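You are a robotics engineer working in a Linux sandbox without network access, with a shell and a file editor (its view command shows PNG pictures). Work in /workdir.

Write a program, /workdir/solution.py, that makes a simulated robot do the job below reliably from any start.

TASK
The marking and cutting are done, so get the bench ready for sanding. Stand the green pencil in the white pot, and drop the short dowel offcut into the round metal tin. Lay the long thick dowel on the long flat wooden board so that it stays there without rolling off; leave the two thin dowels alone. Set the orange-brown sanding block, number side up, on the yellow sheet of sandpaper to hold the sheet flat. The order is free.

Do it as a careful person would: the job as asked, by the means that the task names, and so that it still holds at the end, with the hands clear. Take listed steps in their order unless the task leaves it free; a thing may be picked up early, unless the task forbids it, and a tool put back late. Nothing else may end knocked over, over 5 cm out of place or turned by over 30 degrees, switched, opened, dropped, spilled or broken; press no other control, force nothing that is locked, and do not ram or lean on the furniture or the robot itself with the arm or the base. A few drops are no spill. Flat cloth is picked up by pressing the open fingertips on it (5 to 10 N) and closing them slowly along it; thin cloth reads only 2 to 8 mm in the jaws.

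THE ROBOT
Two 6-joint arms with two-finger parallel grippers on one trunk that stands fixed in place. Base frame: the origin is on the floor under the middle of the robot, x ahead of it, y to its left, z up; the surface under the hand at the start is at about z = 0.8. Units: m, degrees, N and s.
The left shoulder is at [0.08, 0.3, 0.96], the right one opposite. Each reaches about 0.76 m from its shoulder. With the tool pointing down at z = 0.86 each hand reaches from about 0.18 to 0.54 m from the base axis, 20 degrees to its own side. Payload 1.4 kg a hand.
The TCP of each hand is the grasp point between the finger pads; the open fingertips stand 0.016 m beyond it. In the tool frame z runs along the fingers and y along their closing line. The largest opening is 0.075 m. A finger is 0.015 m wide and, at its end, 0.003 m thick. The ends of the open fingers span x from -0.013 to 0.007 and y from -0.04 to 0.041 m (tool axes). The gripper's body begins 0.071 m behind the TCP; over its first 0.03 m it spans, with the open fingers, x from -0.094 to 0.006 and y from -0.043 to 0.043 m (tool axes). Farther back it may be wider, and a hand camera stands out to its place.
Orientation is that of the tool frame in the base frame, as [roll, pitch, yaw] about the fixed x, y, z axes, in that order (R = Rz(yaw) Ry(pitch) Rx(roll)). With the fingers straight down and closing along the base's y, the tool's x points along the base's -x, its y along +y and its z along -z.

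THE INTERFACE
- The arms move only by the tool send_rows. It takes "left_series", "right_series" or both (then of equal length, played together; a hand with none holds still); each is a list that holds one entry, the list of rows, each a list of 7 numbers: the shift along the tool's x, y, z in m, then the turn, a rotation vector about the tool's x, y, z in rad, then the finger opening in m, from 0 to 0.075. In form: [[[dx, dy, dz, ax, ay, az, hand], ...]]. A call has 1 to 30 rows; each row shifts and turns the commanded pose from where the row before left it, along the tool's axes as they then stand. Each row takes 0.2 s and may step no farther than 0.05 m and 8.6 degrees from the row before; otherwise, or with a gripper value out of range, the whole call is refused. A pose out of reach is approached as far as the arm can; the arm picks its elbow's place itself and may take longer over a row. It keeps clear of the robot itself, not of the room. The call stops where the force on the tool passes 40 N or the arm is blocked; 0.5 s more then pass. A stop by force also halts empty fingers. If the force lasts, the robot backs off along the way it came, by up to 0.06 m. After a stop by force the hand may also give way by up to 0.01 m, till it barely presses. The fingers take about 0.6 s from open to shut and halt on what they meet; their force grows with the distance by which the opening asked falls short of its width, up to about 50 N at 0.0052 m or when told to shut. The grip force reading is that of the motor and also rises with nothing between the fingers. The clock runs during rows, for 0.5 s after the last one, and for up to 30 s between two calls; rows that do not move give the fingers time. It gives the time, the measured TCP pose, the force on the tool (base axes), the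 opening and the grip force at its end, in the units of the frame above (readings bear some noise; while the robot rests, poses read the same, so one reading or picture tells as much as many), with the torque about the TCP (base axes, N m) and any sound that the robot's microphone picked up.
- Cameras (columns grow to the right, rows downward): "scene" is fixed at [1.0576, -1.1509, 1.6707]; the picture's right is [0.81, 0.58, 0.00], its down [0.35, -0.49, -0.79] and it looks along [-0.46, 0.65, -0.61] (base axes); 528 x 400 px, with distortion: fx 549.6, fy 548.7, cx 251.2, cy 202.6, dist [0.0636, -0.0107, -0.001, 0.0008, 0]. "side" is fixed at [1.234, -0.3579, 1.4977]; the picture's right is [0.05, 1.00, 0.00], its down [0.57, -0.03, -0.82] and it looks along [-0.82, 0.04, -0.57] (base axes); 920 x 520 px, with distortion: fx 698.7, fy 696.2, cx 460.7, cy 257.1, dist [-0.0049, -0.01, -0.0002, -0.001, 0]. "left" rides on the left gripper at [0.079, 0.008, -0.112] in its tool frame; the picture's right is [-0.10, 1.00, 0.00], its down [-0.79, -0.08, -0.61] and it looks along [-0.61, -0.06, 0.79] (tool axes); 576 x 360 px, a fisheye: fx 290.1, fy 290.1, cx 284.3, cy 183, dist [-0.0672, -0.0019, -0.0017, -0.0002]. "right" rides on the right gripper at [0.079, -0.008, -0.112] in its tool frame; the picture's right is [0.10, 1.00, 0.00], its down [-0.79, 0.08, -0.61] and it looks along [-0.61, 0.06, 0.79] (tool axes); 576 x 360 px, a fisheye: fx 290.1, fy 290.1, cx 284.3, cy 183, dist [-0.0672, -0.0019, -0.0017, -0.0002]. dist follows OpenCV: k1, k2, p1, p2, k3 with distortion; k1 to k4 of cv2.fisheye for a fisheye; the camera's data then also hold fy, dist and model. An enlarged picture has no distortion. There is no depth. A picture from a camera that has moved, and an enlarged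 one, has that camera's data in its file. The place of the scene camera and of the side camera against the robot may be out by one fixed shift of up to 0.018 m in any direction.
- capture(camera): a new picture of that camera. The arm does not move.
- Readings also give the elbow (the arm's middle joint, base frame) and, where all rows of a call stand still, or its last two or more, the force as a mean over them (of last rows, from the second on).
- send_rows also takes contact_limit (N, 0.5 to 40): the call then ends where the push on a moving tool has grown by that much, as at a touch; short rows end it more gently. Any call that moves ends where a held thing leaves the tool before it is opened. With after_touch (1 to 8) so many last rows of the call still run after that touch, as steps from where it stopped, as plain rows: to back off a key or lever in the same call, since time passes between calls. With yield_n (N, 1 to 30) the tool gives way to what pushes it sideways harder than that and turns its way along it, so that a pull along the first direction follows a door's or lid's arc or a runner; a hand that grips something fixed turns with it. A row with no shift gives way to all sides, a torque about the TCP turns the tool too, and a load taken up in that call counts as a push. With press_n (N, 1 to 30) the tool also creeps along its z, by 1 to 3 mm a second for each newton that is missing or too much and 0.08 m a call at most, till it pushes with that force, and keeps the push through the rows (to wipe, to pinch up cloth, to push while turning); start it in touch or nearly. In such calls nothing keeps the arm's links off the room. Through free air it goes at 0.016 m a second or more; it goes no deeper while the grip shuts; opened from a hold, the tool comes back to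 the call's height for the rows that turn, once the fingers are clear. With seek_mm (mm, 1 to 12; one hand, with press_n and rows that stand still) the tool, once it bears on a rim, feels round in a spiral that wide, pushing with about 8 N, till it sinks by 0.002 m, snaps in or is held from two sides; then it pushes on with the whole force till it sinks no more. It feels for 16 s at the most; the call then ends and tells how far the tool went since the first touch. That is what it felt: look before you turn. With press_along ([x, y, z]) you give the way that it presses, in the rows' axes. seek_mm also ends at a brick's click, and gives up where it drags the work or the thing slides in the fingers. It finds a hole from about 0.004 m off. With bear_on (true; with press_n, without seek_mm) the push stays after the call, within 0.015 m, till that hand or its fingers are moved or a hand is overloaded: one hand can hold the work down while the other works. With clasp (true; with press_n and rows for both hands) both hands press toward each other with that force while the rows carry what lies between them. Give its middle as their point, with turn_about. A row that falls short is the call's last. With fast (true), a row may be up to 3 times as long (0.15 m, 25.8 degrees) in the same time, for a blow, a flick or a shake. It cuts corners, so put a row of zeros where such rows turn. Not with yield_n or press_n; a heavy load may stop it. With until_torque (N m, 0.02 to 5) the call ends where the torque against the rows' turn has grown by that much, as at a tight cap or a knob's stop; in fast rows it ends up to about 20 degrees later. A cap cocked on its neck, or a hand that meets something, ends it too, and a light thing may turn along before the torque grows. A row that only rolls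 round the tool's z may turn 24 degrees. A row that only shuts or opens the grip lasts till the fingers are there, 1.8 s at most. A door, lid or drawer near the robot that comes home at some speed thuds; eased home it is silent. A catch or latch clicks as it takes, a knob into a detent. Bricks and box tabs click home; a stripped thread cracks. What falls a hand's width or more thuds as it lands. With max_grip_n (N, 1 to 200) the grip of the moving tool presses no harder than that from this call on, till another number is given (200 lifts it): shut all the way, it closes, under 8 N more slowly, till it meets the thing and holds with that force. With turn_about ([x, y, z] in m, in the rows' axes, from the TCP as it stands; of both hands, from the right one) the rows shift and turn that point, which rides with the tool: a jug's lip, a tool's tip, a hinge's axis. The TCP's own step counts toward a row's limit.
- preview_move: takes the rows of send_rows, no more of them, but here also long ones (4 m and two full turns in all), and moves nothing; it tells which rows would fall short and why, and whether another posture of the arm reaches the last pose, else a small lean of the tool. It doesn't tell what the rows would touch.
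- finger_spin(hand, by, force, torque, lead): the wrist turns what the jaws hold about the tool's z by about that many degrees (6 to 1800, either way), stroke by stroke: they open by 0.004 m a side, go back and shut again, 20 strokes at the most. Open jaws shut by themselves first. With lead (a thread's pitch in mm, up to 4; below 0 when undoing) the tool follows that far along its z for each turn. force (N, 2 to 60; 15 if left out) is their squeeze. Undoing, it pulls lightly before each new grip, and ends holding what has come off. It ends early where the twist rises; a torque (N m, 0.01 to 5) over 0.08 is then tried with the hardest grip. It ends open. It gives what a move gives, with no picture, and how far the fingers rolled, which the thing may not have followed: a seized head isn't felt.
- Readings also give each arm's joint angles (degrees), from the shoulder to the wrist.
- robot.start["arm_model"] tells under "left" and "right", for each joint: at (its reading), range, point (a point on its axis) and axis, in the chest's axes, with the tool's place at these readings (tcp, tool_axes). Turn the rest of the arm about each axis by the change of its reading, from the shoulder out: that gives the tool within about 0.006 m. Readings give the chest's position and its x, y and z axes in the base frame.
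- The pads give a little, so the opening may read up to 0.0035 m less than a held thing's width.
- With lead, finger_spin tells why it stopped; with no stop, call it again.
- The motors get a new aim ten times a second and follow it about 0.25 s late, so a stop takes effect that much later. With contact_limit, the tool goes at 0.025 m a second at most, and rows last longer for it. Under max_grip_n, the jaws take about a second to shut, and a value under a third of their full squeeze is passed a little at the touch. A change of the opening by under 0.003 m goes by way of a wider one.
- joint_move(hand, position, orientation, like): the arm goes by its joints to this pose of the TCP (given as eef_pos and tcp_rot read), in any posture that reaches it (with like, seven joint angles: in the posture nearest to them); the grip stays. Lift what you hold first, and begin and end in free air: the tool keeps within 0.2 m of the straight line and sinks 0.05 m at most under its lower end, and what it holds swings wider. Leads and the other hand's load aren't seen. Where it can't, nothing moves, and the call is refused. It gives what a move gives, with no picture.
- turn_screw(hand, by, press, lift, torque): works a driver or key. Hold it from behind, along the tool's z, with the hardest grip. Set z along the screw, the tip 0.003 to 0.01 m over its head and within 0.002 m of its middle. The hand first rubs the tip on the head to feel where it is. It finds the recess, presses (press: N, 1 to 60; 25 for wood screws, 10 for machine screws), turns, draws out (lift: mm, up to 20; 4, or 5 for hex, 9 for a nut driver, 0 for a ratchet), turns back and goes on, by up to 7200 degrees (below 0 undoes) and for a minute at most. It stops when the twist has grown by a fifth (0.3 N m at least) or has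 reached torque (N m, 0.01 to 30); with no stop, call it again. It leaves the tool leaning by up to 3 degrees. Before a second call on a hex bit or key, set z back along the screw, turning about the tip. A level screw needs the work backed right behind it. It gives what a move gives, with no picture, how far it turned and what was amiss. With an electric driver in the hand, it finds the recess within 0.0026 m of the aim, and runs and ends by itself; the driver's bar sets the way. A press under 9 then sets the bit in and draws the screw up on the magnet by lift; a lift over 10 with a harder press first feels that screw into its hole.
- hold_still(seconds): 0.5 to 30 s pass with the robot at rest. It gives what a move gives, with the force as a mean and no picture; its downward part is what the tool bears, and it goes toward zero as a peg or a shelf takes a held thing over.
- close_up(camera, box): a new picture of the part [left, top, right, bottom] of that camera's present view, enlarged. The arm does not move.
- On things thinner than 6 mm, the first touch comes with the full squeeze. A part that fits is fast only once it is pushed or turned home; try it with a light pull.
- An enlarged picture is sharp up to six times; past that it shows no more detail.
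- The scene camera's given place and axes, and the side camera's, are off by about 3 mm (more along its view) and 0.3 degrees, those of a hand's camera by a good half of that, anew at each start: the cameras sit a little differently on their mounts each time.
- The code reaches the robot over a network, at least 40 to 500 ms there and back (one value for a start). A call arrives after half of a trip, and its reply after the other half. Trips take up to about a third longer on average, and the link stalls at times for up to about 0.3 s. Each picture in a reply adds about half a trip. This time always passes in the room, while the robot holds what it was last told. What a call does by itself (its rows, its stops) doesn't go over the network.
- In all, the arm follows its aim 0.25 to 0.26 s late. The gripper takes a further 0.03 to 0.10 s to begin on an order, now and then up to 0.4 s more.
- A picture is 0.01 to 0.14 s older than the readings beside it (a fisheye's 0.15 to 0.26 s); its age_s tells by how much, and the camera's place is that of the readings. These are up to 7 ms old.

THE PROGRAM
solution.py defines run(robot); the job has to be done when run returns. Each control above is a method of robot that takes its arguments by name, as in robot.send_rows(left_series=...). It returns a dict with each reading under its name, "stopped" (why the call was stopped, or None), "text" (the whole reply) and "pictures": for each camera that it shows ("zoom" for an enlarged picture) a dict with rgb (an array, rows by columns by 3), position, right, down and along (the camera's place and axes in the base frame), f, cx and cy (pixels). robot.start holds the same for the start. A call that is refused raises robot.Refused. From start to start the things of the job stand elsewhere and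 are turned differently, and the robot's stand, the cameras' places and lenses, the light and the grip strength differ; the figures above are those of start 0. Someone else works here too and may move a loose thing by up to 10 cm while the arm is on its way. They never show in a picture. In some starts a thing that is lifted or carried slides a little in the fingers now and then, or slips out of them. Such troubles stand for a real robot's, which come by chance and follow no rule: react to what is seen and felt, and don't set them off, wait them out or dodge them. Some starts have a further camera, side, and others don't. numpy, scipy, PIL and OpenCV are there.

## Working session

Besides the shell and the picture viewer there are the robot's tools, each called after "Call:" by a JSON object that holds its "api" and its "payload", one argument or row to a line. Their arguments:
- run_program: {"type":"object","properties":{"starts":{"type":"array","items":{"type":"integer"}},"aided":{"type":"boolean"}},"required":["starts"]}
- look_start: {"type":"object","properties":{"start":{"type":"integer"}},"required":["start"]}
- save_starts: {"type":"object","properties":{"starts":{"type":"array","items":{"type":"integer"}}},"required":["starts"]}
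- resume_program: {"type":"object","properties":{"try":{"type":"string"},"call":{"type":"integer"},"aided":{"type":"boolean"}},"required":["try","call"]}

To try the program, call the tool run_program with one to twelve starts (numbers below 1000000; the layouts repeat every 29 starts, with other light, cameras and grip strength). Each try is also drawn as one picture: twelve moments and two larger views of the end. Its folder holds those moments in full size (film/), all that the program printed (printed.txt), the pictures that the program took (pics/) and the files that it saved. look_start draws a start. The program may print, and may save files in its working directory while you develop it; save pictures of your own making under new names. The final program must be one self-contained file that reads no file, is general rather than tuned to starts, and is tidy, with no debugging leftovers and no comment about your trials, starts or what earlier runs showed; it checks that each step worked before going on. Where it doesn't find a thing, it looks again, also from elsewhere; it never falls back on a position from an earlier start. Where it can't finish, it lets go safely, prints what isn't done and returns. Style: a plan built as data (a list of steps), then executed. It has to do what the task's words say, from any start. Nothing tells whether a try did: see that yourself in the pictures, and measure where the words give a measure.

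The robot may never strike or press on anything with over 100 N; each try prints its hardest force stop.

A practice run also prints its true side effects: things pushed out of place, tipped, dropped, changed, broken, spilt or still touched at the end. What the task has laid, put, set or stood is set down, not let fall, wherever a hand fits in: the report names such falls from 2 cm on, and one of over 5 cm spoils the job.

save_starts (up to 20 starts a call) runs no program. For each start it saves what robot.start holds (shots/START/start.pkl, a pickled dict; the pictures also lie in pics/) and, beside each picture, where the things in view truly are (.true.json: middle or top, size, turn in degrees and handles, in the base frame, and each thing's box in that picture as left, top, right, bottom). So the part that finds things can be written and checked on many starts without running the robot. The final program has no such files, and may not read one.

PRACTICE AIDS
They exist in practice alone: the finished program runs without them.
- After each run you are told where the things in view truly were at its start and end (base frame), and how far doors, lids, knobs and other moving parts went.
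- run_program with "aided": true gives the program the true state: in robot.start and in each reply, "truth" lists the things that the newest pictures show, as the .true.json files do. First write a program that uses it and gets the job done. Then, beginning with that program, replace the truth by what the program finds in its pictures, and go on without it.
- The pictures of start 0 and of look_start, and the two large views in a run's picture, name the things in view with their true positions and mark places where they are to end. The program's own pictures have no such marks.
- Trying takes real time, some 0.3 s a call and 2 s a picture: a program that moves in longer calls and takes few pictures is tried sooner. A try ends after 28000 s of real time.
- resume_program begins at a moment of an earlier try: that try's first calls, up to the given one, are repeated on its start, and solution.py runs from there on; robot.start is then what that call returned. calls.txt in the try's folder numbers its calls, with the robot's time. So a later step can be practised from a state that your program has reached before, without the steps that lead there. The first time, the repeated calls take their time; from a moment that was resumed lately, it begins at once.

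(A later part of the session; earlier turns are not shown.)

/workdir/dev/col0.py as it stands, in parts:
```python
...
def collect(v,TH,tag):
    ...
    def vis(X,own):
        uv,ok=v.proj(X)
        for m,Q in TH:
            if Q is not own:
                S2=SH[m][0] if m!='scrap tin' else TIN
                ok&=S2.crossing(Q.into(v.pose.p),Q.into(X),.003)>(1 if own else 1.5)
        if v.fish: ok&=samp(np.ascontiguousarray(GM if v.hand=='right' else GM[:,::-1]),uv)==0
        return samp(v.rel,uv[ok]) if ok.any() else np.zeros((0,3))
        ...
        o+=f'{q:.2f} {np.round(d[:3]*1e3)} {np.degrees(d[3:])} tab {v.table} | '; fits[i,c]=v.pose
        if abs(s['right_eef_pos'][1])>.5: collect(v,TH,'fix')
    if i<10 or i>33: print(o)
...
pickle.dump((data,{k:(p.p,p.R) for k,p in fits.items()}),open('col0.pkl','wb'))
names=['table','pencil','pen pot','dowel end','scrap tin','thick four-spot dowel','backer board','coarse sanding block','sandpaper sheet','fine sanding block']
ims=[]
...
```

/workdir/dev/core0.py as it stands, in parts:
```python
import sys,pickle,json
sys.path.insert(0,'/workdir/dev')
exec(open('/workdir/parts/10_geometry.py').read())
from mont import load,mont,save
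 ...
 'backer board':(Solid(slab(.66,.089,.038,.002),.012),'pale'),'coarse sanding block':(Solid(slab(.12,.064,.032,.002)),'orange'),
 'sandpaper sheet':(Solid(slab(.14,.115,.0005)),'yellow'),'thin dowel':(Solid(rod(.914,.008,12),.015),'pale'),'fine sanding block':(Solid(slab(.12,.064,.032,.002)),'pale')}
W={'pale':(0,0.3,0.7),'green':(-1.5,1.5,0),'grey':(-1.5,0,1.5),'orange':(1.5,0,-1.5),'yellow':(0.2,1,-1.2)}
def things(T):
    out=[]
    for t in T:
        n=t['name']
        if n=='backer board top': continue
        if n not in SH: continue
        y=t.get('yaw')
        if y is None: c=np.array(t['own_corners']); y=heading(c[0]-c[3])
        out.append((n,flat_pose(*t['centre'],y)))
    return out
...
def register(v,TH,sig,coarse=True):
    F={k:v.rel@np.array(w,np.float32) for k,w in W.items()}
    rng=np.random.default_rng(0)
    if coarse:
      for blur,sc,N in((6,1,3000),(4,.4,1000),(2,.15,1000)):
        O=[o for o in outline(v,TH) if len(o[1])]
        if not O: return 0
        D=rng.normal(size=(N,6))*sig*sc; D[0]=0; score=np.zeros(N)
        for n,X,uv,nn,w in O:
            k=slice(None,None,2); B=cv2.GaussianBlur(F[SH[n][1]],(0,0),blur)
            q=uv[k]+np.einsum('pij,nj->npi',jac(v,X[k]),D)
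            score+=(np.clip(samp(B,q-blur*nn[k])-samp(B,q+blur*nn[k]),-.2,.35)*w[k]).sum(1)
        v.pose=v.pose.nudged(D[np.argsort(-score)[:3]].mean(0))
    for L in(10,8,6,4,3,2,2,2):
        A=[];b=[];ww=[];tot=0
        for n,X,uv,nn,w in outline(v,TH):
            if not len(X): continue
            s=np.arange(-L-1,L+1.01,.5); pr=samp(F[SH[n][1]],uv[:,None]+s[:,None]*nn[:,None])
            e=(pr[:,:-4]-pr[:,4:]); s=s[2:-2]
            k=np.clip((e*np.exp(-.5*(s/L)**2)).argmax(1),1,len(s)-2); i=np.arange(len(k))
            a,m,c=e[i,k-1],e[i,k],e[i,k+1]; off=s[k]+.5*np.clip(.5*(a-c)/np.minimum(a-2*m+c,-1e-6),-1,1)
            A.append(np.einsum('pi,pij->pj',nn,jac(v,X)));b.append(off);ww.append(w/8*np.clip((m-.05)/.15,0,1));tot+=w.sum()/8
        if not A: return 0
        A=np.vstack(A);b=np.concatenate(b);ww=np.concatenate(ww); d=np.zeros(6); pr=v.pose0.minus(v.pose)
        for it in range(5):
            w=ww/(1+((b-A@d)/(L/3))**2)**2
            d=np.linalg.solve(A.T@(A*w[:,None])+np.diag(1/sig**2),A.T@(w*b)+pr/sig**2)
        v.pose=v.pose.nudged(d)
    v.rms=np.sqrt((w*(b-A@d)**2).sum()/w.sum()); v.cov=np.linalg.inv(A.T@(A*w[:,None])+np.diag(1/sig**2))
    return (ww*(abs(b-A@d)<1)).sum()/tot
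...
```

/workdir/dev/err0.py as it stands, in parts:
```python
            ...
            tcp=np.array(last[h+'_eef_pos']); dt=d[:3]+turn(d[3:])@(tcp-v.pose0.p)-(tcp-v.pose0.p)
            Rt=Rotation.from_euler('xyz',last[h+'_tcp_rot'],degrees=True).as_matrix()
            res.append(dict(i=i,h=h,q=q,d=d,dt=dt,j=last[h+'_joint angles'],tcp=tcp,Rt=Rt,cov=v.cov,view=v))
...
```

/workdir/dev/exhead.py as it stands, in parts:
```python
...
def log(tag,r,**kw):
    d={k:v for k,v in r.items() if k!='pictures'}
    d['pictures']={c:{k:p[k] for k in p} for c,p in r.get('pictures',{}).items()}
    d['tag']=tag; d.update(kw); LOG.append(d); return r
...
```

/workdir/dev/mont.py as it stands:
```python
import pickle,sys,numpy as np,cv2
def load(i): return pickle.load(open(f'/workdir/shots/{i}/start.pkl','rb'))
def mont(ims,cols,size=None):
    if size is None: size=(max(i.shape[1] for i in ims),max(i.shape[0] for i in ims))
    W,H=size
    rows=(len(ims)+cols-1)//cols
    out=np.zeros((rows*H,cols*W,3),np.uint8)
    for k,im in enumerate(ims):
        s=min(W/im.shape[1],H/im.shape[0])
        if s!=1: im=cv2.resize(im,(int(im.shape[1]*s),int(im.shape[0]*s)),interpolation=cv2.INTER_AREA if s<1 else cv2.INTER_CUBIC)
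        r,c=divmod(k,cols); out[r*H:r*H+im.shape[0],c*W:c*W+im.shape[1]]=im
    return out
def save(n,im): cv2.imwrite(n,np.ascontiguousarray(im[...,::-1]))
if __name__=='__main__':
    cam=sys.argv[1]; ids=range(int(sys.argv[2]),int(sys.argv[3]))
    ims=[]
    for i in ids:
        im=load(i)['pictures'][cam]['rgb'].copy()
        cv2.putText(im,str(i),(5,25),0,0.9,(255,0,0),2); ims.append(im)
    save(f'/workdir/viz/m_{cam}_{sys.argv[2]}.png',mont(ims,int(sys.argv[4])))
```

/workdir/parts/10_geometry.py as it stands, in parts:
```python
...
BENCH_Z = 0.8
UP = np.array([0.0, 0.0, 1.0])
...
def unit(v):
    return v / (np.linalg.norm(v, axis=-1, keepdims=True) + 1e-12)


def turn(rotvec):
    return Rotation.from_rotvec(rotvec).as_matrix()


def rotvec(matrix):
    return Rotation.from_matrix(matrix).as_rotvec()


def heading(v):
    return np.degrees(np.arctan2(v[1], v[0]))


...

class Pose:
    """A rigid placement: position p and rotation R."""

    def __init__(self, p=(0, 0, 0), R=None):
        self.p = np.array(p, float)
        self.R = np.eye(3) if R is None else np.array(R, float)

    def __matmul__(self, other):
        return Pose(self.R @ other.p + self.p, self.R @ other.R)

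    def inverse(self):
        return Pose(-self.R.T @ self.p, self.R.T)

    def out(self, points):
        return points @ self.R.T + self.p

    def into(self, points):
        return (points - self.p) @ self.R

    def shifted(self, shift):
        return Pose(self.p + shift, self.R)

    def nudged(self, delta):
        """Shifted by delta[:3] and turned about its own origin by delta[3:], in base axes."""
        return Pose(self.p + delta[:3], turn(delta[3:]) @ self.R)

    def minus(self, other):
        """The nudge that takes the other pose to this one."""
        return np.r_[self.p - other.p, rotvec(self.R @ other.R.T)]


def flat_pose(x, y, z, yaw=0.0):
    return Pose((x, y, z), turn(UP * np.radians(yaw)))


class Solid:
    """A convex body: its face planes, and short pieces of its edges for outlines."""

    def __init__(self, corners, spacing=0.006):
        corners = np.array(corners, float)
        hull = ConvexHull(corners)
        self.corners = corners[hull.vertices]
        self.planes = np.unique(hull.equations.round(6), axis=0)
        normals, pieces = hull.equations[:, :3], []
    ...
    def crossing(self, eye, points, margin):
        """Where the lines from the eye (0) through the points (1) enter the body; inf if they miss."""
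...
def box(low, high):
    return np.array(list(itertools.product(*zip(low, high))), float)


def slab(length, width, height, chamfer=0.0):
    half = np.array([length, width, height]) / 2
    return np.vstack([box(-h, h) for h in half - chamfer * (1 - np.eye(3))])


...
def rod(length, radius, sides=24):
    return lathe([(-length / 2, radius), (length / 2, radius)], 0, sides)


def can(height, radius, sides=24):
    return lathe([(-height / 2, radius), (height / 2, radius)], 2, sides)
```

```bash
cd /workdir; python3 - <<'E'
import re
s=open('parts/10_geometry.py').read()
a=s.index('class Pose:'); b=s.index('class Solid:')
s=s[:a]+'''class Pose:
    """A rigid placement, or a batch of them: position p and rotation R."""

    def __init__(self, p=(0, 0, 0), R=None):
        self.p = np.array(p, float)
        self.R = np.eye(3) if R is None else np.array(R, float)

    def __matmul__(self, other):
        return Pose((self.R @ other.p[..., None])[..., 0] + self.p, self.R @ other.R)

    def __getitem__(self, index):
        return Pose(self.p[index], self.R[index])

    def inverse(self):
        back = self.R.swapaxes(-1, -2)
        return Pose(-(back @ self.p[..., None])[..., 0], back)

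    def out(self, points):
        return points @ self.R.swapaxes(-1, -2) + (self.p if self.p.ndim == 1 else self.p[:, None])

    def into(self, points):
        return (points - self.p) @ self.R

    def shifted(self, shift):
        return Pose(self.p + shift, self.R)

    def nudged(self, delta):
        """Shifted by delta[:3] and turned about its own origin by delta[3:], in the outer axes."""
        return Pose(self.p + delta[..., :3], turn(delta[..., 3:]) @ self.R)

    def minus(self, other):
        """The nudge that takes the other pose to this one."""
        return np.r_[self.p - other.p, rotvec(self.R @ other.R.T)]


def flat_pose(x, y, z, yaw=0.0):
    return Pose((x, y, z), turn(UP * np.radians(yaw)))


'''+s[b:]
open('parts/10_geometry.py','w').write(s)
E
cat > parts/20_robot.py <<'E'

# ---------------------------------------------------------------- the robot's build

HANDS = ("right", "left")
SHOULDER = {"left": np.array([0.06, 0.3, 0.96]), "right": np.array([0.06, -0.3, 0.96])}
# An arm's zero posture has the upper arm upright and the forearm and tool level; places are from the shoulder.
JOINT_POINTS = np.array([[0, 0, 0], [0.02, 0, 0], [0.02, 0, 0.264], [0.265, 0, 0.324],
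                         [0.339, 0, 0.324], [0.339, 0, 0.324]])
JOINT_AXES = np.eye(3)[[2, 1, 1, 1, 2, 0]]
JOINT_LOW = np.radians([-100, -60, -68, -88, -80, -118])
JOINT_HIGH = np.radians([100, 110, 85, 88, 80, 118])
TOOL_AT_ZERO = Pose((0.5053, 0, 0.28), [[0, 0, 1], [0, 1, 0], [-1, 0, 0]])
OPEN = 0.075
TIP = 0.016


def link_poses(joints):
    """How each of the six links has moved from the zero posture."""
    moved, out = Pose(), []
    for k, (point, axis) in enumerate(zip(JOINT_POINTS, JOINT_AXES)):
        R = turn(joints[..., k, None] * axis)
        moved = moved @ Pose(point - R @ point, R)
        out.append(moved)
    return out


def joints_for(tool):
    """Joint angles for tool poses given from the shoulder; out of reach, the elbow comes out straight."""
    wrist = tool.p - tool.R @ (TOOL_AT_ZERO.R.T @ (TOOL_AT_ZERO.p - JOINT_POINTS[5]))
    swing = np.arctan2(wrist[..., 1], wrist[..., 0])
    R = turn(-swing[..., None] * UP) @ tool.R
    pitch = np.arctan2(-R[..., 2, 2], R[..., 0, 2])
    R = turn(-pitch[..., None] * JOINT_AXES[1]) @ R
    link = JOINT_POINTS[4, 0] - JOINT_POINTS[3, 0]
    ahead = np.hypot(wrist[..., 0], wrist[..., 1]) - JOINT_POINTS[1, 0] - link * np.cos(pitch)
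    above = wrist[..., 2] + link * np.sin(pitch)
    forearm = JOINT_POINTS[3] - JOINT_POINTS[2]
    a, b = JOINT_POINTS[2, 2], np.linalg.norm(forearm)
    bend = np.arccos(np.clip((ahead ** 2 + above ** 2 - a * a - b * b) / (2 * a * b), -1, 1))
    lean = np.arctan2(ahead, above) - np.arctan2(b * np.sin(bend), a + b * np.cos(bend))
    elbow = bend - np.arctan2(forearm[0], forearm[2])
    return np.stack([swing, lean, elbow, pitch - lean - elbow, np.arcsin(np.clip(R[..., 1, 2], -1, 1)),
                     np.arctan2(R[..., 2, 1], -R[..., 2, 0])], -1)


def joint_room(joints):
    """Degrees left to the nearest joint limit."""
    return np.degrees(np.minimum(joints - JOINT_LOW, JOINT_HIGH - joints).min(-1))


def tool_axes(yaw, tilt):
    """Fingers down, then leaning by tilt toward the heading yaw, with a level closing line."""
    angles = np.stack(np.broadcast_arrays(yaw, -np.asarray(tilt, float)), -1)
    return Rotation.from_euler("ZY", angles, degrees=True).as_matrix() @ np.diag([-1.0, 1.0, -1.0])


def bar(a, b, radius):
    a, b = np.array(a, float), np.array(b, float)
    along = Rotation.align_vectors([b - a], [[1, 0, 0]])[0].as_matrix()
    return Pose((a + b) / 2, along).out(rod(np.linalg.norm(b - a), radius, 8))


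def finger_part(sections, side):
    """Corners from (z, back edge, thickness) sections; the inner face is at y = 0."""
    return [(x, side * y, z) for z, back, thick in sections for x in (back, 0.007) for y in (0, thick)]


FINGER_SECTIONS = ([(TIP, -0.008, 0.003), (-0.02, -0.022, 0.009), (-0.05, -0.045, 0.02)],
                   [(-0.05, -0.045, 0.02), (-0.066, -0.094, 0.024), (-0.088, -0.094, 0.028)])
FINGERS = [(side, Solid(finger_part(sections, side), 0.012)) for side in (-1, 1) for sections in FINGER_SECTIONS]
PALM = [Solid(box((-0.094, -0.046, -0.101), (0.006, 0.046, -0.071)), 0.015),
        Solid(bar((-0.044, 0, -0.1), (-0.044, 0, -0.2), 0.032), 0.02)]
CAMERA_PARTS = [Solid(box((0.068, -0.022, -0.134), (0.1, 0.022, -0.102)), 0.015),
                Solid(bar((-0.02, 0, -0.13), (0.08, 0, -0.12), 0.014), 0.02)]
ARM_LINKS = [(0, Solid(bar((0, 0, -0.07), (0, 0, 0.04), 0.05), 0.04)),
             (1, Solid(bar((0.02, 0, -0.03), (0.02, 0, 0.3), 0.05), 0.04)),
             (2, Solid(bar((0.0, 0, 0.3), (0.29, 0, 0.324), 0.05), 0.04)),
             (3, Solid(box((0.235, -0.036, 0.29), (0.372, 0.036, 0.422)), 0.03))]
TRUNK = [Solid(box((-0.12, -0.41, 0.8), (0.15, 0.41, 0.895)), 1.0),
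         Solid(bar((0, 0, 0.89), (0, 0, 1.8), 0.035), 1.0)]

E
cat > parts/30_vision.py <<'E'

# ---------------------------------------------------------------- the things and how they look

class Kind:
    """A thing's body, the part of it that shows a clear outline, and its colour class."""

    def __init__(self, corners, tone, yaws=(0.0,), shown=None, spacing=0.006):
        self.body = Solid(corners, spacing)
        self.shown = self.body if shown is None else Solid(shown, spacing)
        self.tone, self.yaws = tone, np.array(yaws, float)
        self.size = np.ptp(self.body.corners, axis=0)
        self.rest = BENCH_Z + self.size[2] / 2
        middle, half = self.shown.corners.mean(0), np.ptp(self.shown.corners, axis=0) / 2
        self.core = middle + np.random.default_rng(0).uniform(-0.6, 0.6, (12, 3)) * half
        self.inset = min(0.006, half[1])


ANY_YAW = np.arange(0, 180, 5)
LENGTHWISE = np.arange(60, 120, 1.0)
KINDS = {
    "board": Kind(slab(0.66, 0.089, 0.038, 0.002), "pale", LENGTHWISE, spacing=0.012),
    "dowel": Kind(rod(0.762, 0.016), "pale", LENGTHWISE, spacing=0.012),
    "thin dowel": Kind(rod(0.914, 0.008, 12), "pale", LENGTHWISE, spacing=0.02),
    "other thin dowel": Kind(rod(0.914, 0.008, 12), "pale", LENGTHWISE, spacing=0.02),
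    "pot": Kind(can(0.1, 0.039), "white"),
    "tin": Kind(can(0.07, 0.05), "metal", shown=can(0.002, 0.05, 32) + UP * 0.034),
    "block": Kind(slab(0.12, 0.064, 0.032, 0.002), "cork", ANY_YAW),
    "sheet": Kind(slab(0.14, 0.115, 0.0005), "yellow", ANY_YAW),
    "pencil": Kind(rod(0.172, 0.004, 12), "green", ANY_YAW, shown=rod(0.133, 0.0038, 12)),
    "grey block": Kind(slab(0.12, 0.064, 0.032, 0.002), "white", ANY_YAW),
    "offcut": Kind(can(0.03, 0.0155), "pale"),
}
# Weights on (log R, log G, log B) under which a thing of each colour class stands out from the bench by about 1.
EDGE_WEIGHTS = {"pale": [(0, 0.5, 1.0)], "white": [(0, 0.5, 1.0), (-2, 0, 2)], "metal": [(-2.5, 0, 2.5), (0, 0.7, 0.7)],
                "cork": [(4, 0, -2.5), (2.5, -3, 0), (4, 0, -4)], "yellow": [(1, 2, -2.4)], "green": [(-2, 2, 0)]}


def ramp(value, low, high):
    return np.clip((value - low) / (high - low), 0, 1)


def tones_of(shade):
    """How much each pixel belongs to each colour class, from its log colour relative to the bench."""
    light, green, blue = shade[..., 1], shade[..., 1] - shade[..., 0], shade[..., 2] - shade[..., 1]
    neutral = ramp(green + blue, 0.18, 0.32)
    yellow = ramp(-blue, 0.17, 0.25) * ramp(light, 0.0, 0.2) * ramp(-green, -0.25, -0.15)
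    return {"pale": ramp(light + blue, 0.22, 0.45),
            "white": neutral * ramp(light, -0.3, 0.1),
            "metal": neutral * ramp(-light, -0.7, -0.2),
            "yellow": yellow,
            "cork": ramp(0.4 * np.maximum(light, 0) - green - blue, 0.11, 0.2) * (1 - yellow),
            "green": ramp(green - 0.85 * np.maximum(blue, 0), 0.1, 0.25)}


def sample(image, pixels):
    """Interpolated values of an image at pixel places of any shape."""
    flat = pixels.reshape(-1, 2).astype(np.float32)
    count = len(flat)
    flat = np.vstack([flat, np.zeros((1000 - count % 1000, 2), np.float32)])
    values = cv2.remap(image, flat.reshape(-1, 1000, 2), None, cv2.INTER_LINEAR, borderMode=cv2.BORDER_REPLICATE)
    return values.reshape(len(flat), -1)[:count].reshape(pixels.shape[:-1] + image.shape[2:])


class View:
    """One picture, with its lens and the pose (x right, y down, z along) that it was taken from."""

    def __init__(self, camera, picture):
        self.camera = camera
        self.rgb = np.asarray(picture["rgb"])
        self.focal = np.array([picture["f"], picture.get("fy", picture["f"])])
        self.centre = np.array([picture["cx"], picture["cy"]])
        self.dist = np.array(picture.get("dist", np.zeros(5)), float)
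        self.fisheye = picture.get("model") == "fisheye"
        axes = np.array([picture["right"], picture["down"], picture["along"]]).T
        self.told = self.pose = Pose(picture["position"], Rotation.from_matrix(axes).as_matrix())
        self.shade = np.log(cv2.GaussianBlur(self.rgb.astype(np.float32), (0, 0), 0.6) + 8)
        self.tones, self.robot_parts = None, []

    def project(self, points):
        """Pixel places of points, and whether each is inside the picture."""
        local = self.pose.into(points)
        across, depth, d = local[..., :2], local[..., 2:], self.dist
        if self.fisheye:
            radius = np.linalg.norm(across, axis=-1, keepdims=True) + 1e-9
            angle = np.arctan2(radius, depth)
            seen, s = angle < 1.07, np.minimum(angle, 1.4) ** 2
            plane = across / radius * angle * (1 + s * (d[0] + s * (d[1] + s * (d[2] + s * d[3]))))
        else:
            plane = across / np.maximum(depth, 0.01)
            s = (plane ** 2).sum(-1, keepdims=True)
            seen = (depth > 0.01) & (s < 1.5)
            plane = plane * (1 + s * (d[0] + s * (d[1] + s * d[4])) + 2 * plane @ d[[3, 2], None]) + s * d[[3, 2]]
        pixels = plane * self.focal + self.centre
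        inside = (pixels > 2) & (pixels < np.array(self.rgb.shape[1::-1]) - 3)
        return pixels, seen[..., 0] & inside.all(-1)

    def pixel_slopes(self, points):
        """d pixel / d point, as (n, 2, 3)."""
        pixels = self.project(points + 1e-5 * np.eye(4, 3)[:, None])[0]
        return np.moveaxis(pixels[:3] - pixels[3], 0, -1) / 1e-5

    def hidden(self, points, placed, margin=0.002, depth=1.0):
        """Whether the line of sight to each point meets one of the placed solids before that relative depth."""
        hidden = np.zeros(len(points), bool)
        for solid, pose in placed:
            hidden |= solid.crossing(pose.into(self.pose.p), pose.into(points), margin) < depth
        return hidden

    def covered(self, placed):
        """A mask of the pixels in which the placed solids appear."""
        height, width = self.rgb.shape[:2]
        step = max(3, width // 180)
        grid = np.stack(np.meshgrid(np.arange(0, width, step), np.arange(0, height, step)), -1) + (step - 1) / 2
        pixels = grid.reshape(-1, 1, 2)
        lens = np.array([[self.focal[0], 0, self.centre[0]], [0, self.focal[1], self.centre[1]], [0, 0, 1]])
        undistort = cv2.fisheye.undistortPoints if self.fisheye else cv2.undistortPoints
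        rays = np.c_[undistort(pixels, lens, self.dist)[:, 0], np.ones(len(pixels))]
        mask = self.hidden(self.pose.out(unit(rays)), placed, 0.003, 3.0).reshape(grid.shape[:2])
        return mask.repeat(step, 0).repeat(step, 1)[:height, :width]

    def bench_shade(self):
        """The bench's own log colour: the middle value of the brown pixels on the work area."""
        grid = np.stack(np.meshgrid(np.arange(0.35, 0.8, 0.01), np.arange(-0.7, 0.3, 0.01), BENCH_Z), -1)
        pixels, seen = self.project(grid.reshape(-1, 3))
        shades = sample(self.shade, pixels[seen])
        return np.median(shades[shades[:, 0] - shades[:, 2] > 0.25], axis=0)


def silhouette(solid, pose, eye):
    """The edge pieces on a solid's outline: their middles, their spans and the outward directions."""
    to_eye = pose.into(eye) - solid.middles
    on_outline = (solid.left * to_eye).sum(1) * (solid.right * to_eye).sum(1) < 0
    outward = unit(np.cross(solid.spans[on_outline], to_eye[on_outline]))
    outward *= np.sign((outward * (solid.left + solid.right)[on_outline]).sum(1))[:, None]
    return pose.out(solid.middles[on_outline]), solid.spans[on_outline] @ pose.R.T, outward @ pose.R.T


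class Outline:
    """The pieces of a thing's outline that a view should show, in pixels."""

    def __init__(self, view, kind, pose, in_front=(), alike=()):
        points, spans, outward = silhouette(kind.shown, pose, view.pose.p)
        pixels, seen = view.project(points)
        seen[seen] = ~(view.hidden(points[seen], in_front) | view.hidden(points[seen], alike, depth=np.inf))
        lengths = np.linalg.norm(spans, axis=1)
        self.share = lengths[seen].sum() / max(lengths.sum(), 1e-9)
        self.view, self.tone = view, kind.tone
        self.points, self.pixels = points[seen], pixels[seen]
        self.slopes = view.pixel_slopes(self.points)
        along = np.einsum("nij,nj->ni", self.slopes, spans[seen])
        self.normals = unit(along[:, ::-1] * [1, -1])
        self.normals *= np.sign(np.einsum("ni,nij,nj->n", self.normals, self.slopes, outward[seen]))[:, None]
        self.weights = np.minimum(np.linalg.norm(along, axis=1) / 10, 1)

    def motion(self, origin):
        """d pixel / d nudge of the pieces about an origin, as (n, 2, 6)."""
        return np.concatenate([self.slopes, np.cross((self.points - origin)[:, None], self.slopes)], -1)

    def edges(self, reach):
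        """For each piece, the offset in pixels of the likeliest edge near it, and how clear that edge is."""
        steps = np.arange(-reach - 1.5, reach + 1.6, 0.5)
        profile = sample(self.view.shade, self.pixels[:, None] + steps[:, None] * self.normals[:, None])
        drop = ((profile[:, :-4] - profile[:, 4:]) @ np.array(EDGE_WEIGHTS[self.tone]).T).max(-1)
        before, here, after, steps = drop[:, :-2], drop[:, 1:-1], drop[:, 2:], steps[3:-3]
        strength = np.where((here >= before) & (here >= after), here, 0)
        pick = np.arange(len(drop)), (np.minimum(strength, 0.6) * np.exp(-(steps / reach) ** 2)).argmax(1)
        bend = np.minimum(before - 2 * here + after, -1e-6)[pick]
        offsets = steps[pick[1]] + np.clip(0.25 * (before - after)[pick] / bend, -0.5, 0.5)
        return offsets, ramp(strength[pick], 0.1, 0.25)

    def support(self):
        """The part of the outline that has an edge right under it."""
        offsets, clear = self.edges(3)
        return (self.weights * clear * ramp(-abs(offsets), -2.0, -1.2)).sum() / (self.weights.sum() + 1e-9)


def match_scores(view, kind, tone_map, pose, shifts):
    """How well the thing's colour fills its outline and ends there, for shifted copies of a pose; NaN is hidden."""
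    points, spans, outward = silhouette(kind.shown, pose, view.pose.p)
    lengths = np.linalg.norm(spans, axis=1)
    pick = np.searchsorted(np.cumsum(lengths), (np.arange(48) + 0.5) / 48 * lengths.sum())
    probes = np.vstack([points[pick] - kind.inset * outward[pick], points[pick] + 0.007 * outward[pick],
                        pose.out(kind.core)])
    pixels, seen = view.project(probes + shifts[:, None])
    inside, outside, core = np.split(np.where(seen, sample(tone_map, pixels), np.nan), [48, 96], axis=1)
    filled = (np.nansum(core, 1) + 0.5) / (np.isfinite(core).sum(1) + 1)
    return np.nansum(inside - outside, 1) / 48 * np.sqrt(filled)


def search(view, kind, tone_map, low, high, height):
    """The best-matching level poses with their middles in a region, as (score, pose), best first."""
    step = max(0.006, kind.size[0] / 70)
    xs, ys = (np.arange(a, b, step) for a, b in zip(low, high))
    places = np.stack(np.meshgrid(xs, ys, height), -1).reshape(-1, 3)
    pixels, seen = view.project(places + kind.core.mean(0))
    spread = max(1, int(0.02 * view.focal[0] / np.linalg.norm(places.mean(0) - view.pose.p)))
    likely = cv2.dilate(np.nan_to_num(tone_map), np.ones((spread, spread)))
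    places = places[seen & (sample(likely, pixels) > 0.6)]
    if not len(places):
        return []
    middle = places.mean(0)
    scores = np.array([match_scores(view, kind, tone_map, flat_pose(*middle, yaw), places - middle)
                       for yaw in kind.yaws])
    yaws, scores, found = kind.yaws[scores.argmax(0)], scores.max(0), []
    for _ in range(4):
        k = scores.argmax()
        if scores[k] < 0.1:
            break
        found.append(polish(view, kind, tone_map, flat_pose(*places[k], yaws[k])))
        scores[np.linalg.norm(places - places[k], axis=1) < 0.03] = 0
    return sorted(found, key=lambda entry: -entry[0])


def polish(view, kind, tone_map, pose):
    """The best match close to a pose, as (score, pose)."""
    yaw_step = np.radians(np.ptp(kind.yaws[:2]))
    for step in (0.004, 0.0015):
        grid = np.stack(np.meshgrid(np.arange(-3, 4) * max(1, kind.size[0] / 0.2), np.arange(-3, 4), 0), -1)
        shifts = step * grid.reshape(-1, 3) @ pose.R.T
        turned = [pose.nudged(np.r_[0, 0, 0, UP * k * yaw_step * step / 0.008]) for k in (0, -1, 1)]
        scores = np.array([match_scores(view, kind, tone_map, option, shifts) for option in turned])
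        k, j = np.unravel_index((scores - 0.2 * np.linalg.norm(shifts, axis=1)).argmax(), scores.shape)
        pose = turned[k].shifted(shifts[j])
    return scores[k, j], pose

E
cat > parts/40_world.py <<'E'

# ---------------------------------------------------------------- what is believed about the bench and the robot

WORK_AREA = (np.array([0.2, -0.85]), np.array([0.92, 0.5]))
FRESH = np.array([0.02, 0.02, 1e-4, 1e-4, 1e-4, 0.1])


class World:
    """One Gaussian estimate of the cameras' errors, the arms' calibration and the things' places."""

    def __init__(self):
        self.mean, self.cov, self.slots = np.zeros(0), np.zeros((0, 0)), {}
        self.anchors, self.bench_shades, self.joints, self.widths = {}, {}, {}, {}
        self.define("shift", [0.01] * 3)
        for camera in ("scene", "side"):
            self.define(camera, [0.003] * 3 + [0.004] * 3)
        for hand in HANDS:
            self.define((hand, "joints"), np.radians([0.8, 0.8, 0.8, 4, 3, 4]))
            self.define((hand, "base"), [0.014] * 3 + [0.004, 0.008, 0.002])
            self.define((hand, "mount"), [0.001] * 3 + [0.002] * 3)

    def define(self, key, sigma, axes=None):
        """Start a group of unknowns anew, with these standard deviations (along axes, for a nudge)."""
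        if key not in self.slots:
            self.slots[key] = slice(len(self.mean), len(self.mean) + len(sigma))
            self.mean, self.cov = np.pad(self.mean, (0, len(sigma))), np.pad(self.cov, (0, len(sigma)))
        slot = self.slots[key]
        spread = np.diag(sigma) if axes is None else np.kron(np.eye(2), axes) * sigma
        self.mean[slot], self.cov[slot], self.cov[:, slot] = 0, 0, 0
        self.cov[slot, slot] = spread @ spread.T

    def loosen(self, key, sigma):
        self.cov[self.slots[key], self.slots[key]] += np.diag(np.square(sigma))

    def value(self, key):
        return self.mean[self.slots[key]]

    # things

    def put(self, name, pose, sigma=FRESH, axes=None):
        self.anchors[name] = pose
        self.define(name, sigma, axes)

    def forget(self, name):
        self.anchors.pop(name, None)

    def knows(self, name):
        return name in self.anchors

    def pose(self, name):
        return self.anchors[name].nudged(self.value(name))

    def bodies(self, without=()):
        return [(KINDS[name].body, self.pose(name)) for name in self.anchors if name not in (*without, "sheet")]

    # arms

    def base(self, hand):
        return Pose(SHOULDER[hand]).nudged(self.value((hand, "base")))

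    def links(self, hand, joints):
        return [self.base(hand) @ link for link in link_poses(joints + self.value((hand, "joints")))]

    def tool(self, hand, joints=None):
        """Where the tool truly is at these joint readings (by default the latest)."""
        return self.links(hand, self.joints[hand] if joints is None else joints)[5] @ TOOL_AT_ZERO

    def reach(self, hand, tool):
        """The joint readings at which the tool truly is at this pose."""
        return joints_for(self.base(hand).inverse() @ tool) - self.value((hand, "joints"))

    def arm_parts(self, hand, joints=None, width=None):
        """The arm as placed solids: fingers, palm, camera, links."""
        links = self.links(hand, self.joints[hand] if joints is None else joints)
        tool, half = links[5] @ TOOL_AT_ZERO, (self.widths[hand] if width is None else width) / 2
        return ([(solid, tool @ Pose((0, side * half, 0))) for side, solid in FINGERS]
                + [(solid, tool) for solid in PALM + CAMERA_PARTS] + [(solid, links[k]) for k, solid in ARM_LINKS])

    # pictures

    def place_view(self, view):
        """Set the view's pose and what it sees of the robot; returns d pose / d unknowns."""
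        slopes, hand = np.zeros((6, len(self.mean))), view.camera
        slopes[:, self.slots["picture"]] = np.eye(6)
        if hand in HANDS:
            joints = self.joints[hand]
            mount = (Pose(SHOULDER[hand]) @ link_poses(joints)[5] @ TOOL_AT_ZERO).inverse() @ view.told
            tool = self.tool(hand)
            pose = tool @ mount.nudged(self.value((hand, "mount")))
            for k, link in enumerate(self.links(hand, joints)):
                axis = link.R @ JOINT_AXES[k]
                slopes[:, self.slots[hand, "joints"].start + k] = np.r_[
                    np.cross(axis, pose.p - link.out(JOINT_POINTS[k])), axis]
            slopes[:, self.slots[hand, "base"]] = np.block([[np.eye(3), np.cross(pose.p - SHOULDER[hand], np.eye(3))],
                                                            [np.zeros((3, 3)), np.eye(3)]])
            slopes[:, self.slots[hand, "mount"]] = np.kron(np.eye(2), tool.R)
        else:
            pose = view.told.nudged(self.value(view.camera)).shifted(self.value("shift"))
            slopes[:, self.slots[view.camera]] = np.eye(6)
            slopes[:3, self.slots["shift"]] = np.eye(3)
        view.pose = pose.nudged(self.value("picture"))
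        view.robot_parts = [(solid, Pose()) for solid in TRUNK]
        for other in HANDS:
            view.robot_parts += self.arm_parts(other)[:len(FINGERS) + len(PALM) if other == hand else None]
        return slopes

    def outline(self, view, name):
        others = [n for n in self.anchors if n not in (name, "sheet")]
        alike = [n for n in others if KINDS[n].tone == KINDS[name].tone and {n, name} != {"dowel", "board"}]
        placed = {n: (KINDS[n].body, self.pose(n)) for n in others}
        return Outline(view, KINDS[name], self.pose(name), view.robot_parts + list(placed.values()),
                       [placed[n] for n in alike])

    def align(self, view):
        """Coarse step for a view whose pose is still vague: try many poses against the things' colours."""
        random, start = np.random.default_rng(0), self.mean.copy()
        for scale, tries in ((1.0, 3000), (0.4, 1000), (0.15, 1000)):
            slopes = self.place_view(view)
            outlines = [self.outline(view, name) for name in self.anchors]
            spread = slopes @ self.cov @ slopes.T
            nudges = random.multivariate_normal(np.zeros(6), spread * scale ** 2, tries)
            moves = [-np.einsum("pij,nj->npi", o.motion(view.pose.p)[::2], nudges) for o in outlines]
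            if not any(move.size for move in moves):
                return
            blur = np.clip(np.concatenate(moves, 1).std() / 3, 1.5, 6)
            total = nudges + slopes @ (self.mean - start)
            scores = -0.15 * (total @ np.linalg.inv(spread) * total).sum(1)
            for outline, move in zip(outlines, moves):
                tone_map = cv2.GaussianBlur(view.tones[outline.tone], (0, 0), blur)
                pixels, step = outline.pixels[::2] + move, blur * outline.normals[::2]
                scores += (sample(tone_map, pixels - step) - sample(tone_map, pixels + step)) @ outline.weights[::2]
            gain = self.cov @ slopes.T @ np.linalg.inv(spread)
            for name in self.anchors:
                gain[self.slots[name]] = 0
            self.mean = self.mean + gain @ nudges[np.argsort(-scores)[:3]].mean(0)

    def fit(self, view, names, prior, reaches):
        """Move the estimate till the named things' outlines lie on the picture's edges; returns its covariance."""
        prior_weight = np.linalg.inv(self.cov)
        weight = prior_weight
        for reach in reaches:
            view_slopes, rows, offsets, weights = self.place_view(view), [], [], []
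            for name in names:
                outline = self.outline(view, name)
                across = outline.normals[:, None]
                row = -(across @ outline.motion(view.pose.p))[:, 0] @ view_slopes
                row[:, self.slots[name]] += (across @ outline.motion(self.pose(name).p))[:, 0]
                offset, clear = outline.edges(reach)
                rows.append(row)
                offsets.append(offset)
                weights.append(clear * outline.weights / (1 + outline.weights.sum() / 40))
            if not rows:
                break
            rows, offsets, weights = (np.concatenate(part) for part in (rows, offsets, weights))
            step = np.zeros(len(self.mean))
            for _ in range(4):
                trust = weights / (1 + ((offsets - rows @ step) / (reach / 2.5)) ** 2) ** 2
                weight = prior_weight + rows.T @ (rows * trust[:, None])
                step = np.linalg.solve(weight, rows.T @ (trust * offsets) + prior_weight @ (prior - self.mean))
            self.mean = self.mean + step
        self.place_view(view)
        return np.linalg.inv(weight)

    def tone_map(self, view, name):
        """The thing's colour class in a view, NaN where the robot or another thing is."""
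        covered = view.covered(view.robot_parts + self.bodies([name]))
        return np.where(covered, np.nan, view.tones[KINDS[name].tone]).astype(np.float32)

    def rival(self, view, name):
        """A pose on the bench that explains the picture clearly better than the one believed, or None."""
        kind, tone_map, (low, high), to_beat = KINDS[name], self.tone_map(view, name), WORK_AREA, 0.3
        if self.knows(name):
            pose = self.pose(name)
            low, high = np.maximum(low, pose.p[:2] - 0.16), np.minimum(high, pose.p[:2] + 0.16)
            to_beat = max(to_beat, match_scores(view, kind, tone_map, pose, np.zeros((1, 3)))[0] + 0.05)
        for score, pose in search(view, kind, tone_map, low, high, kind.rest):
            if score > to_beat and self.confirmed(view, name, pose):
                return pose
        return None

    def confirmed(self, view, name, pose):
        """Whether the thing's outline, fitted from this pose, finds edges along most of its length."""
        saved = self.mean.copy(), self.cov.copy(), dict(self.anchors), dict(self.slots)
        self.put(name, pose)
        self.fit(view, [name], self.mean.copy(), (4, 3, 2))
        outline = self.outline(view, name)
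        good = outline.share > 0.3 and outline.support() > 0.6
        self.mean, self.cov, self.anchors, self.slots = saved
        self.place_view(view)
        return good

    def observe(self, camera, picture, wanted=()):
        """Take in a picture: register it, follow the known things and seek the wanted ones. Returns the view."""
        view = View(camera, picture)
        self.define("picture", [7e-4] * 3 + [2e-3] * 3 if camera in HANDS else [2e-4] * 6)
        for name in self.anchors:
            self.loosen(name, [4e-4, 4e-4, 0, 0, 0, 2e-4 / KINDS[name].size[0]])
        if camera in HANDS:
            self.loosen((camera, "base"), [5e-4] * 3 + [0] * 3)
            self.loosen((camera, "joints"), [7e-4] * 6)
        self.place_view(view)
        first = camera not in self.bench_shades
        if first:
            self.bench_shades[camera] = view.bench_shade()
        view.tones = tones_of(view.shade - self.bench_shades[camera])
        prior = self.mean.copy()
        if self.anchors:
            self.align(view)
            self.fit(view, list(self.anchors), prior, (8, 5, 3, 2))
        view.moved = []
        for name in wanted:
            pose = self.rival(view, name)
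            if pose is not None:
                view.moved.append(name)
                self.put(name, pose)
                prior = np.pad(prior, (0, len(self.mean) - len(prior)))
                prior[self.slots[name]] = 0
        if view.moved:
            self.fit(view, list(self.anchors), prior, (5, 3))
        outlines = {name: self.outline(view, name) for name in self.anchors}
        view.share = {name: outline.share for name, outline in outlines.items()}
        view.support = {name: outline.support() for name, outline in outlines.items()}
        self.cov = self.fit(view, [name for name in outlines if view.support[name] > 0.4], prior, (3, 2))
        return view

E
cat > dev/lib.py <<'E'
import sys,pickle,json,glob,time
sys.path.insert(0,'/workdir/dev')
for _f in sorted(glob.glob('/workdir/parts/[1-6]*.py')): exec(compile(open(_f).read(),_f,'exec'))
from mont import load,mont,save
np.set_printoptions(precision=1,suppress=True,linewidth=220)
NAMES={'pencil':'pencil','pen pot':'pot','dowel end':'offcut','scrap tin':'tin','thick four-spot dowel':'dowel','backer board':'board','coarse sanding block':'block','sandpaper sheet':'sheet','thin dowel':'thin dowel','fine sanding block':'grey block'}
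def truthposes(T,out=None):
    out={} if out is None else out
    for t in T:
        if t['name']=='backer board top': t=dict(name='backer board',centre=[*t['top'][:2],.819],yaw=t['yaw'])
        n=NAMES.get(t['name'])
        if not n: continue
        y=t.get('yaw')
        if y is None: c=np.array(t['own_corners']); y=heading(c[0]-c[3])
        if n=='thin dowel' and n in out and abs(out[n].p[0]-t['centre'][0])>.01: n='other thin dowel'
        out[n]=flat_pose(*t['centre'],y)
    return out
def starttruth(i):
    out={}
    for c in ['scene','side','left','right']:
        try: truthposes(json.load(open(f'/workdir/shots/{i%29}/pics/000_{c}.true.json'))['things'],out)
        except FileNotFoundError: pass
    return out
def feed(w,r):
    for h in HANDS:
        T=Pose(np.array(r[h+'_eef_pos'])-SHOULDER[h],Rotation.from_euler('xyz',r[h+'_tcp_rot'],degrees=True).as_matrix())
        w.joints[h]=joints_for(T); w.widths[h]=r[h+'_width']
def show(w,v,S=1,robot=True,label=''):
    im=cv2.resize(v.rgb,None,fx=S,fy=S,interpolation=cv2.INTER_CUBIC)
    def dots(uv,col,r=10):
        for q in (uv+.5)*S-.5: cv2.circle(im,tuple((q*16).astype(int)),r,col,-1,cv2.LINE_AA,4)
    for n in w.anchors:
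        o=w.outline(v,n); off,cl=o.edges(3); g=(cl>.5)&(abs(off)<1.6); dots(o.pixels[g],(0,255,255)); dots(o.pixels[~g],(255,0,0))
    if robot:
        for s,P in v.robot_parts:
            X,sp,_=silhouette(s,P,v.pose.p); X=(X[:,None]+np.linspace(-.5,.5,12)[:,None]*sp[:,None]).reshape(-1,3); uv,ok=v.project(X); dots(uv[ok],(255,0,255),5)
    cv2.putText(im,label,(5,22),0,.7,(255,255,0),2)
    return im
def errs(w,T):
    names=[n for n in T if w.knows(n) and 'thin' not in n]
    if not names: return 'nothing'
    d={n:w.pose(n).p-T[n].p for n in names}; m=np.median(list(d.values()),0); o=f'off {m[:2]*1e3} '
    for n in T:
        if not w.knows(n): o+=f'[{n} MISSING] '
        elif n in d:
            e=np.linalg.norm(d[n]-m)*1e3; y=(heading(w.pose(n).R[:,0])-heading(T[n].R[:,0])+90)%180-90 if len(KINDS[n].yaws)>1 else 0
            o+=f'{n[:3]} {e:.0f}' +(f'/{y:.0f}' if abs(y)>2 else '')+('!!! ' if e>10 or abs(y)>5 else ' ')
    return o
E
cat > dev/t_find.py <<'E'
from lib import *
cams=sys.argv[1].split(','); ims=[]
for i in eval(sys.argv[2]):
    s=load(i);w=World();feed(w,s);t=time.time();o=''
    for c in cams:
        v=w.observe(c,s['pictures'][c],[n for n in KINDS if not w.knows(n)])
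        ims.append(show(w,v,label=f'{i} {c}'))
        o+=' '+''.join(str(min(9,int(v.support[n]*10))) if n in v.support else '-' for n in KINDS)
    print(i,f'{time.time()-t:.1f}s',o,errs(w,starttruth(i)),f"z {w.value('shift')[2]*1e3:.0f}",flush=True)
save('/workdir/viz/a.png',mont(ims[:12],3))
E
cd dev; export OPENBLAS_NUM_THREADS=1; python3 t_find.py scene "range(12)"
```

```text
0 8.7s  69999999997 off [-14.2  30.2] pen 0 pot 3 off 3 tin 2 dow 7 boa 155!!! blo 8 she 4 gre 14!!!  z -7
1 6.9s  999-9999998 off [-6.8  5.6] pen 5 pot 1 off 2 tin 1 dow 1 boa 5 blo 0 she 0 gre 4  z -6
2 6.5s  999999999-9 off [-2.5  2.3] pen 6 pot 3 off 0 tin 0 dow 0 boa 1 blo 2 she 1 [grey block MISSING]  z -13
3 7.0s  99999999999 off [-13.8  -8. ] pen 2 pot 5 off 0 tin 1 dow 1 boa 1 blo 3 she 2 gre 7  z -13
4 7.2s  99979999999 off [-18.3  -6.1] pen 6 pot 6 off 1 tin 1 dow 2 boa 2 blo 3 she 2 gre 6  z -7
5 6.2s  999-99999-7 off [ -2.8 -12.7] pen 3 pot 4 off 3 tin 5 dow 5 boa 12!!! blo 8 she 7 [grey block MISSING]  z -9
6 7.1s  99999999999 off [-10.2  -1.2] pen 6 pot 3 off 0 tin 1 dow 1 boa 1 blo 2 she 1 gre 3  z -8
7 6.0s  999-99999-7 off [-4.3 -9.2] pen 2 pot 6 off 1 tin 3 dow 2 boa 22!!! blo 5 she 5 [grey block MISSING]  z -4
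8 7.3s  999-99999-9 off [-6.6 -3.4] pen 10 pot 4 off 1 tin 0 dow 0 boa 0 blo 2 she 1 [grey block MISSING]  z -6
9 6.0s  999699999-7 off [ -2.2 -10.3] pen 3 pot 6 off 1 tin 1 dow 3 boa 7 blo 5 she 4 [grey block MISSING]  z -12
10 7.4s  899899999-7 off [ -2.6 -23.3] pen 1 pot 6 off 1 tin 1 dow 16!!! boa 26!!! blo 4 she 3 [grey block MISSING]  z -10
11 7.2s  999-9999998 off [0.5 0.9] pen 7 pot 3 off 1 tin 0 dow 3 boa 11!!! blo 1 she 1 gre 3  z -6
```

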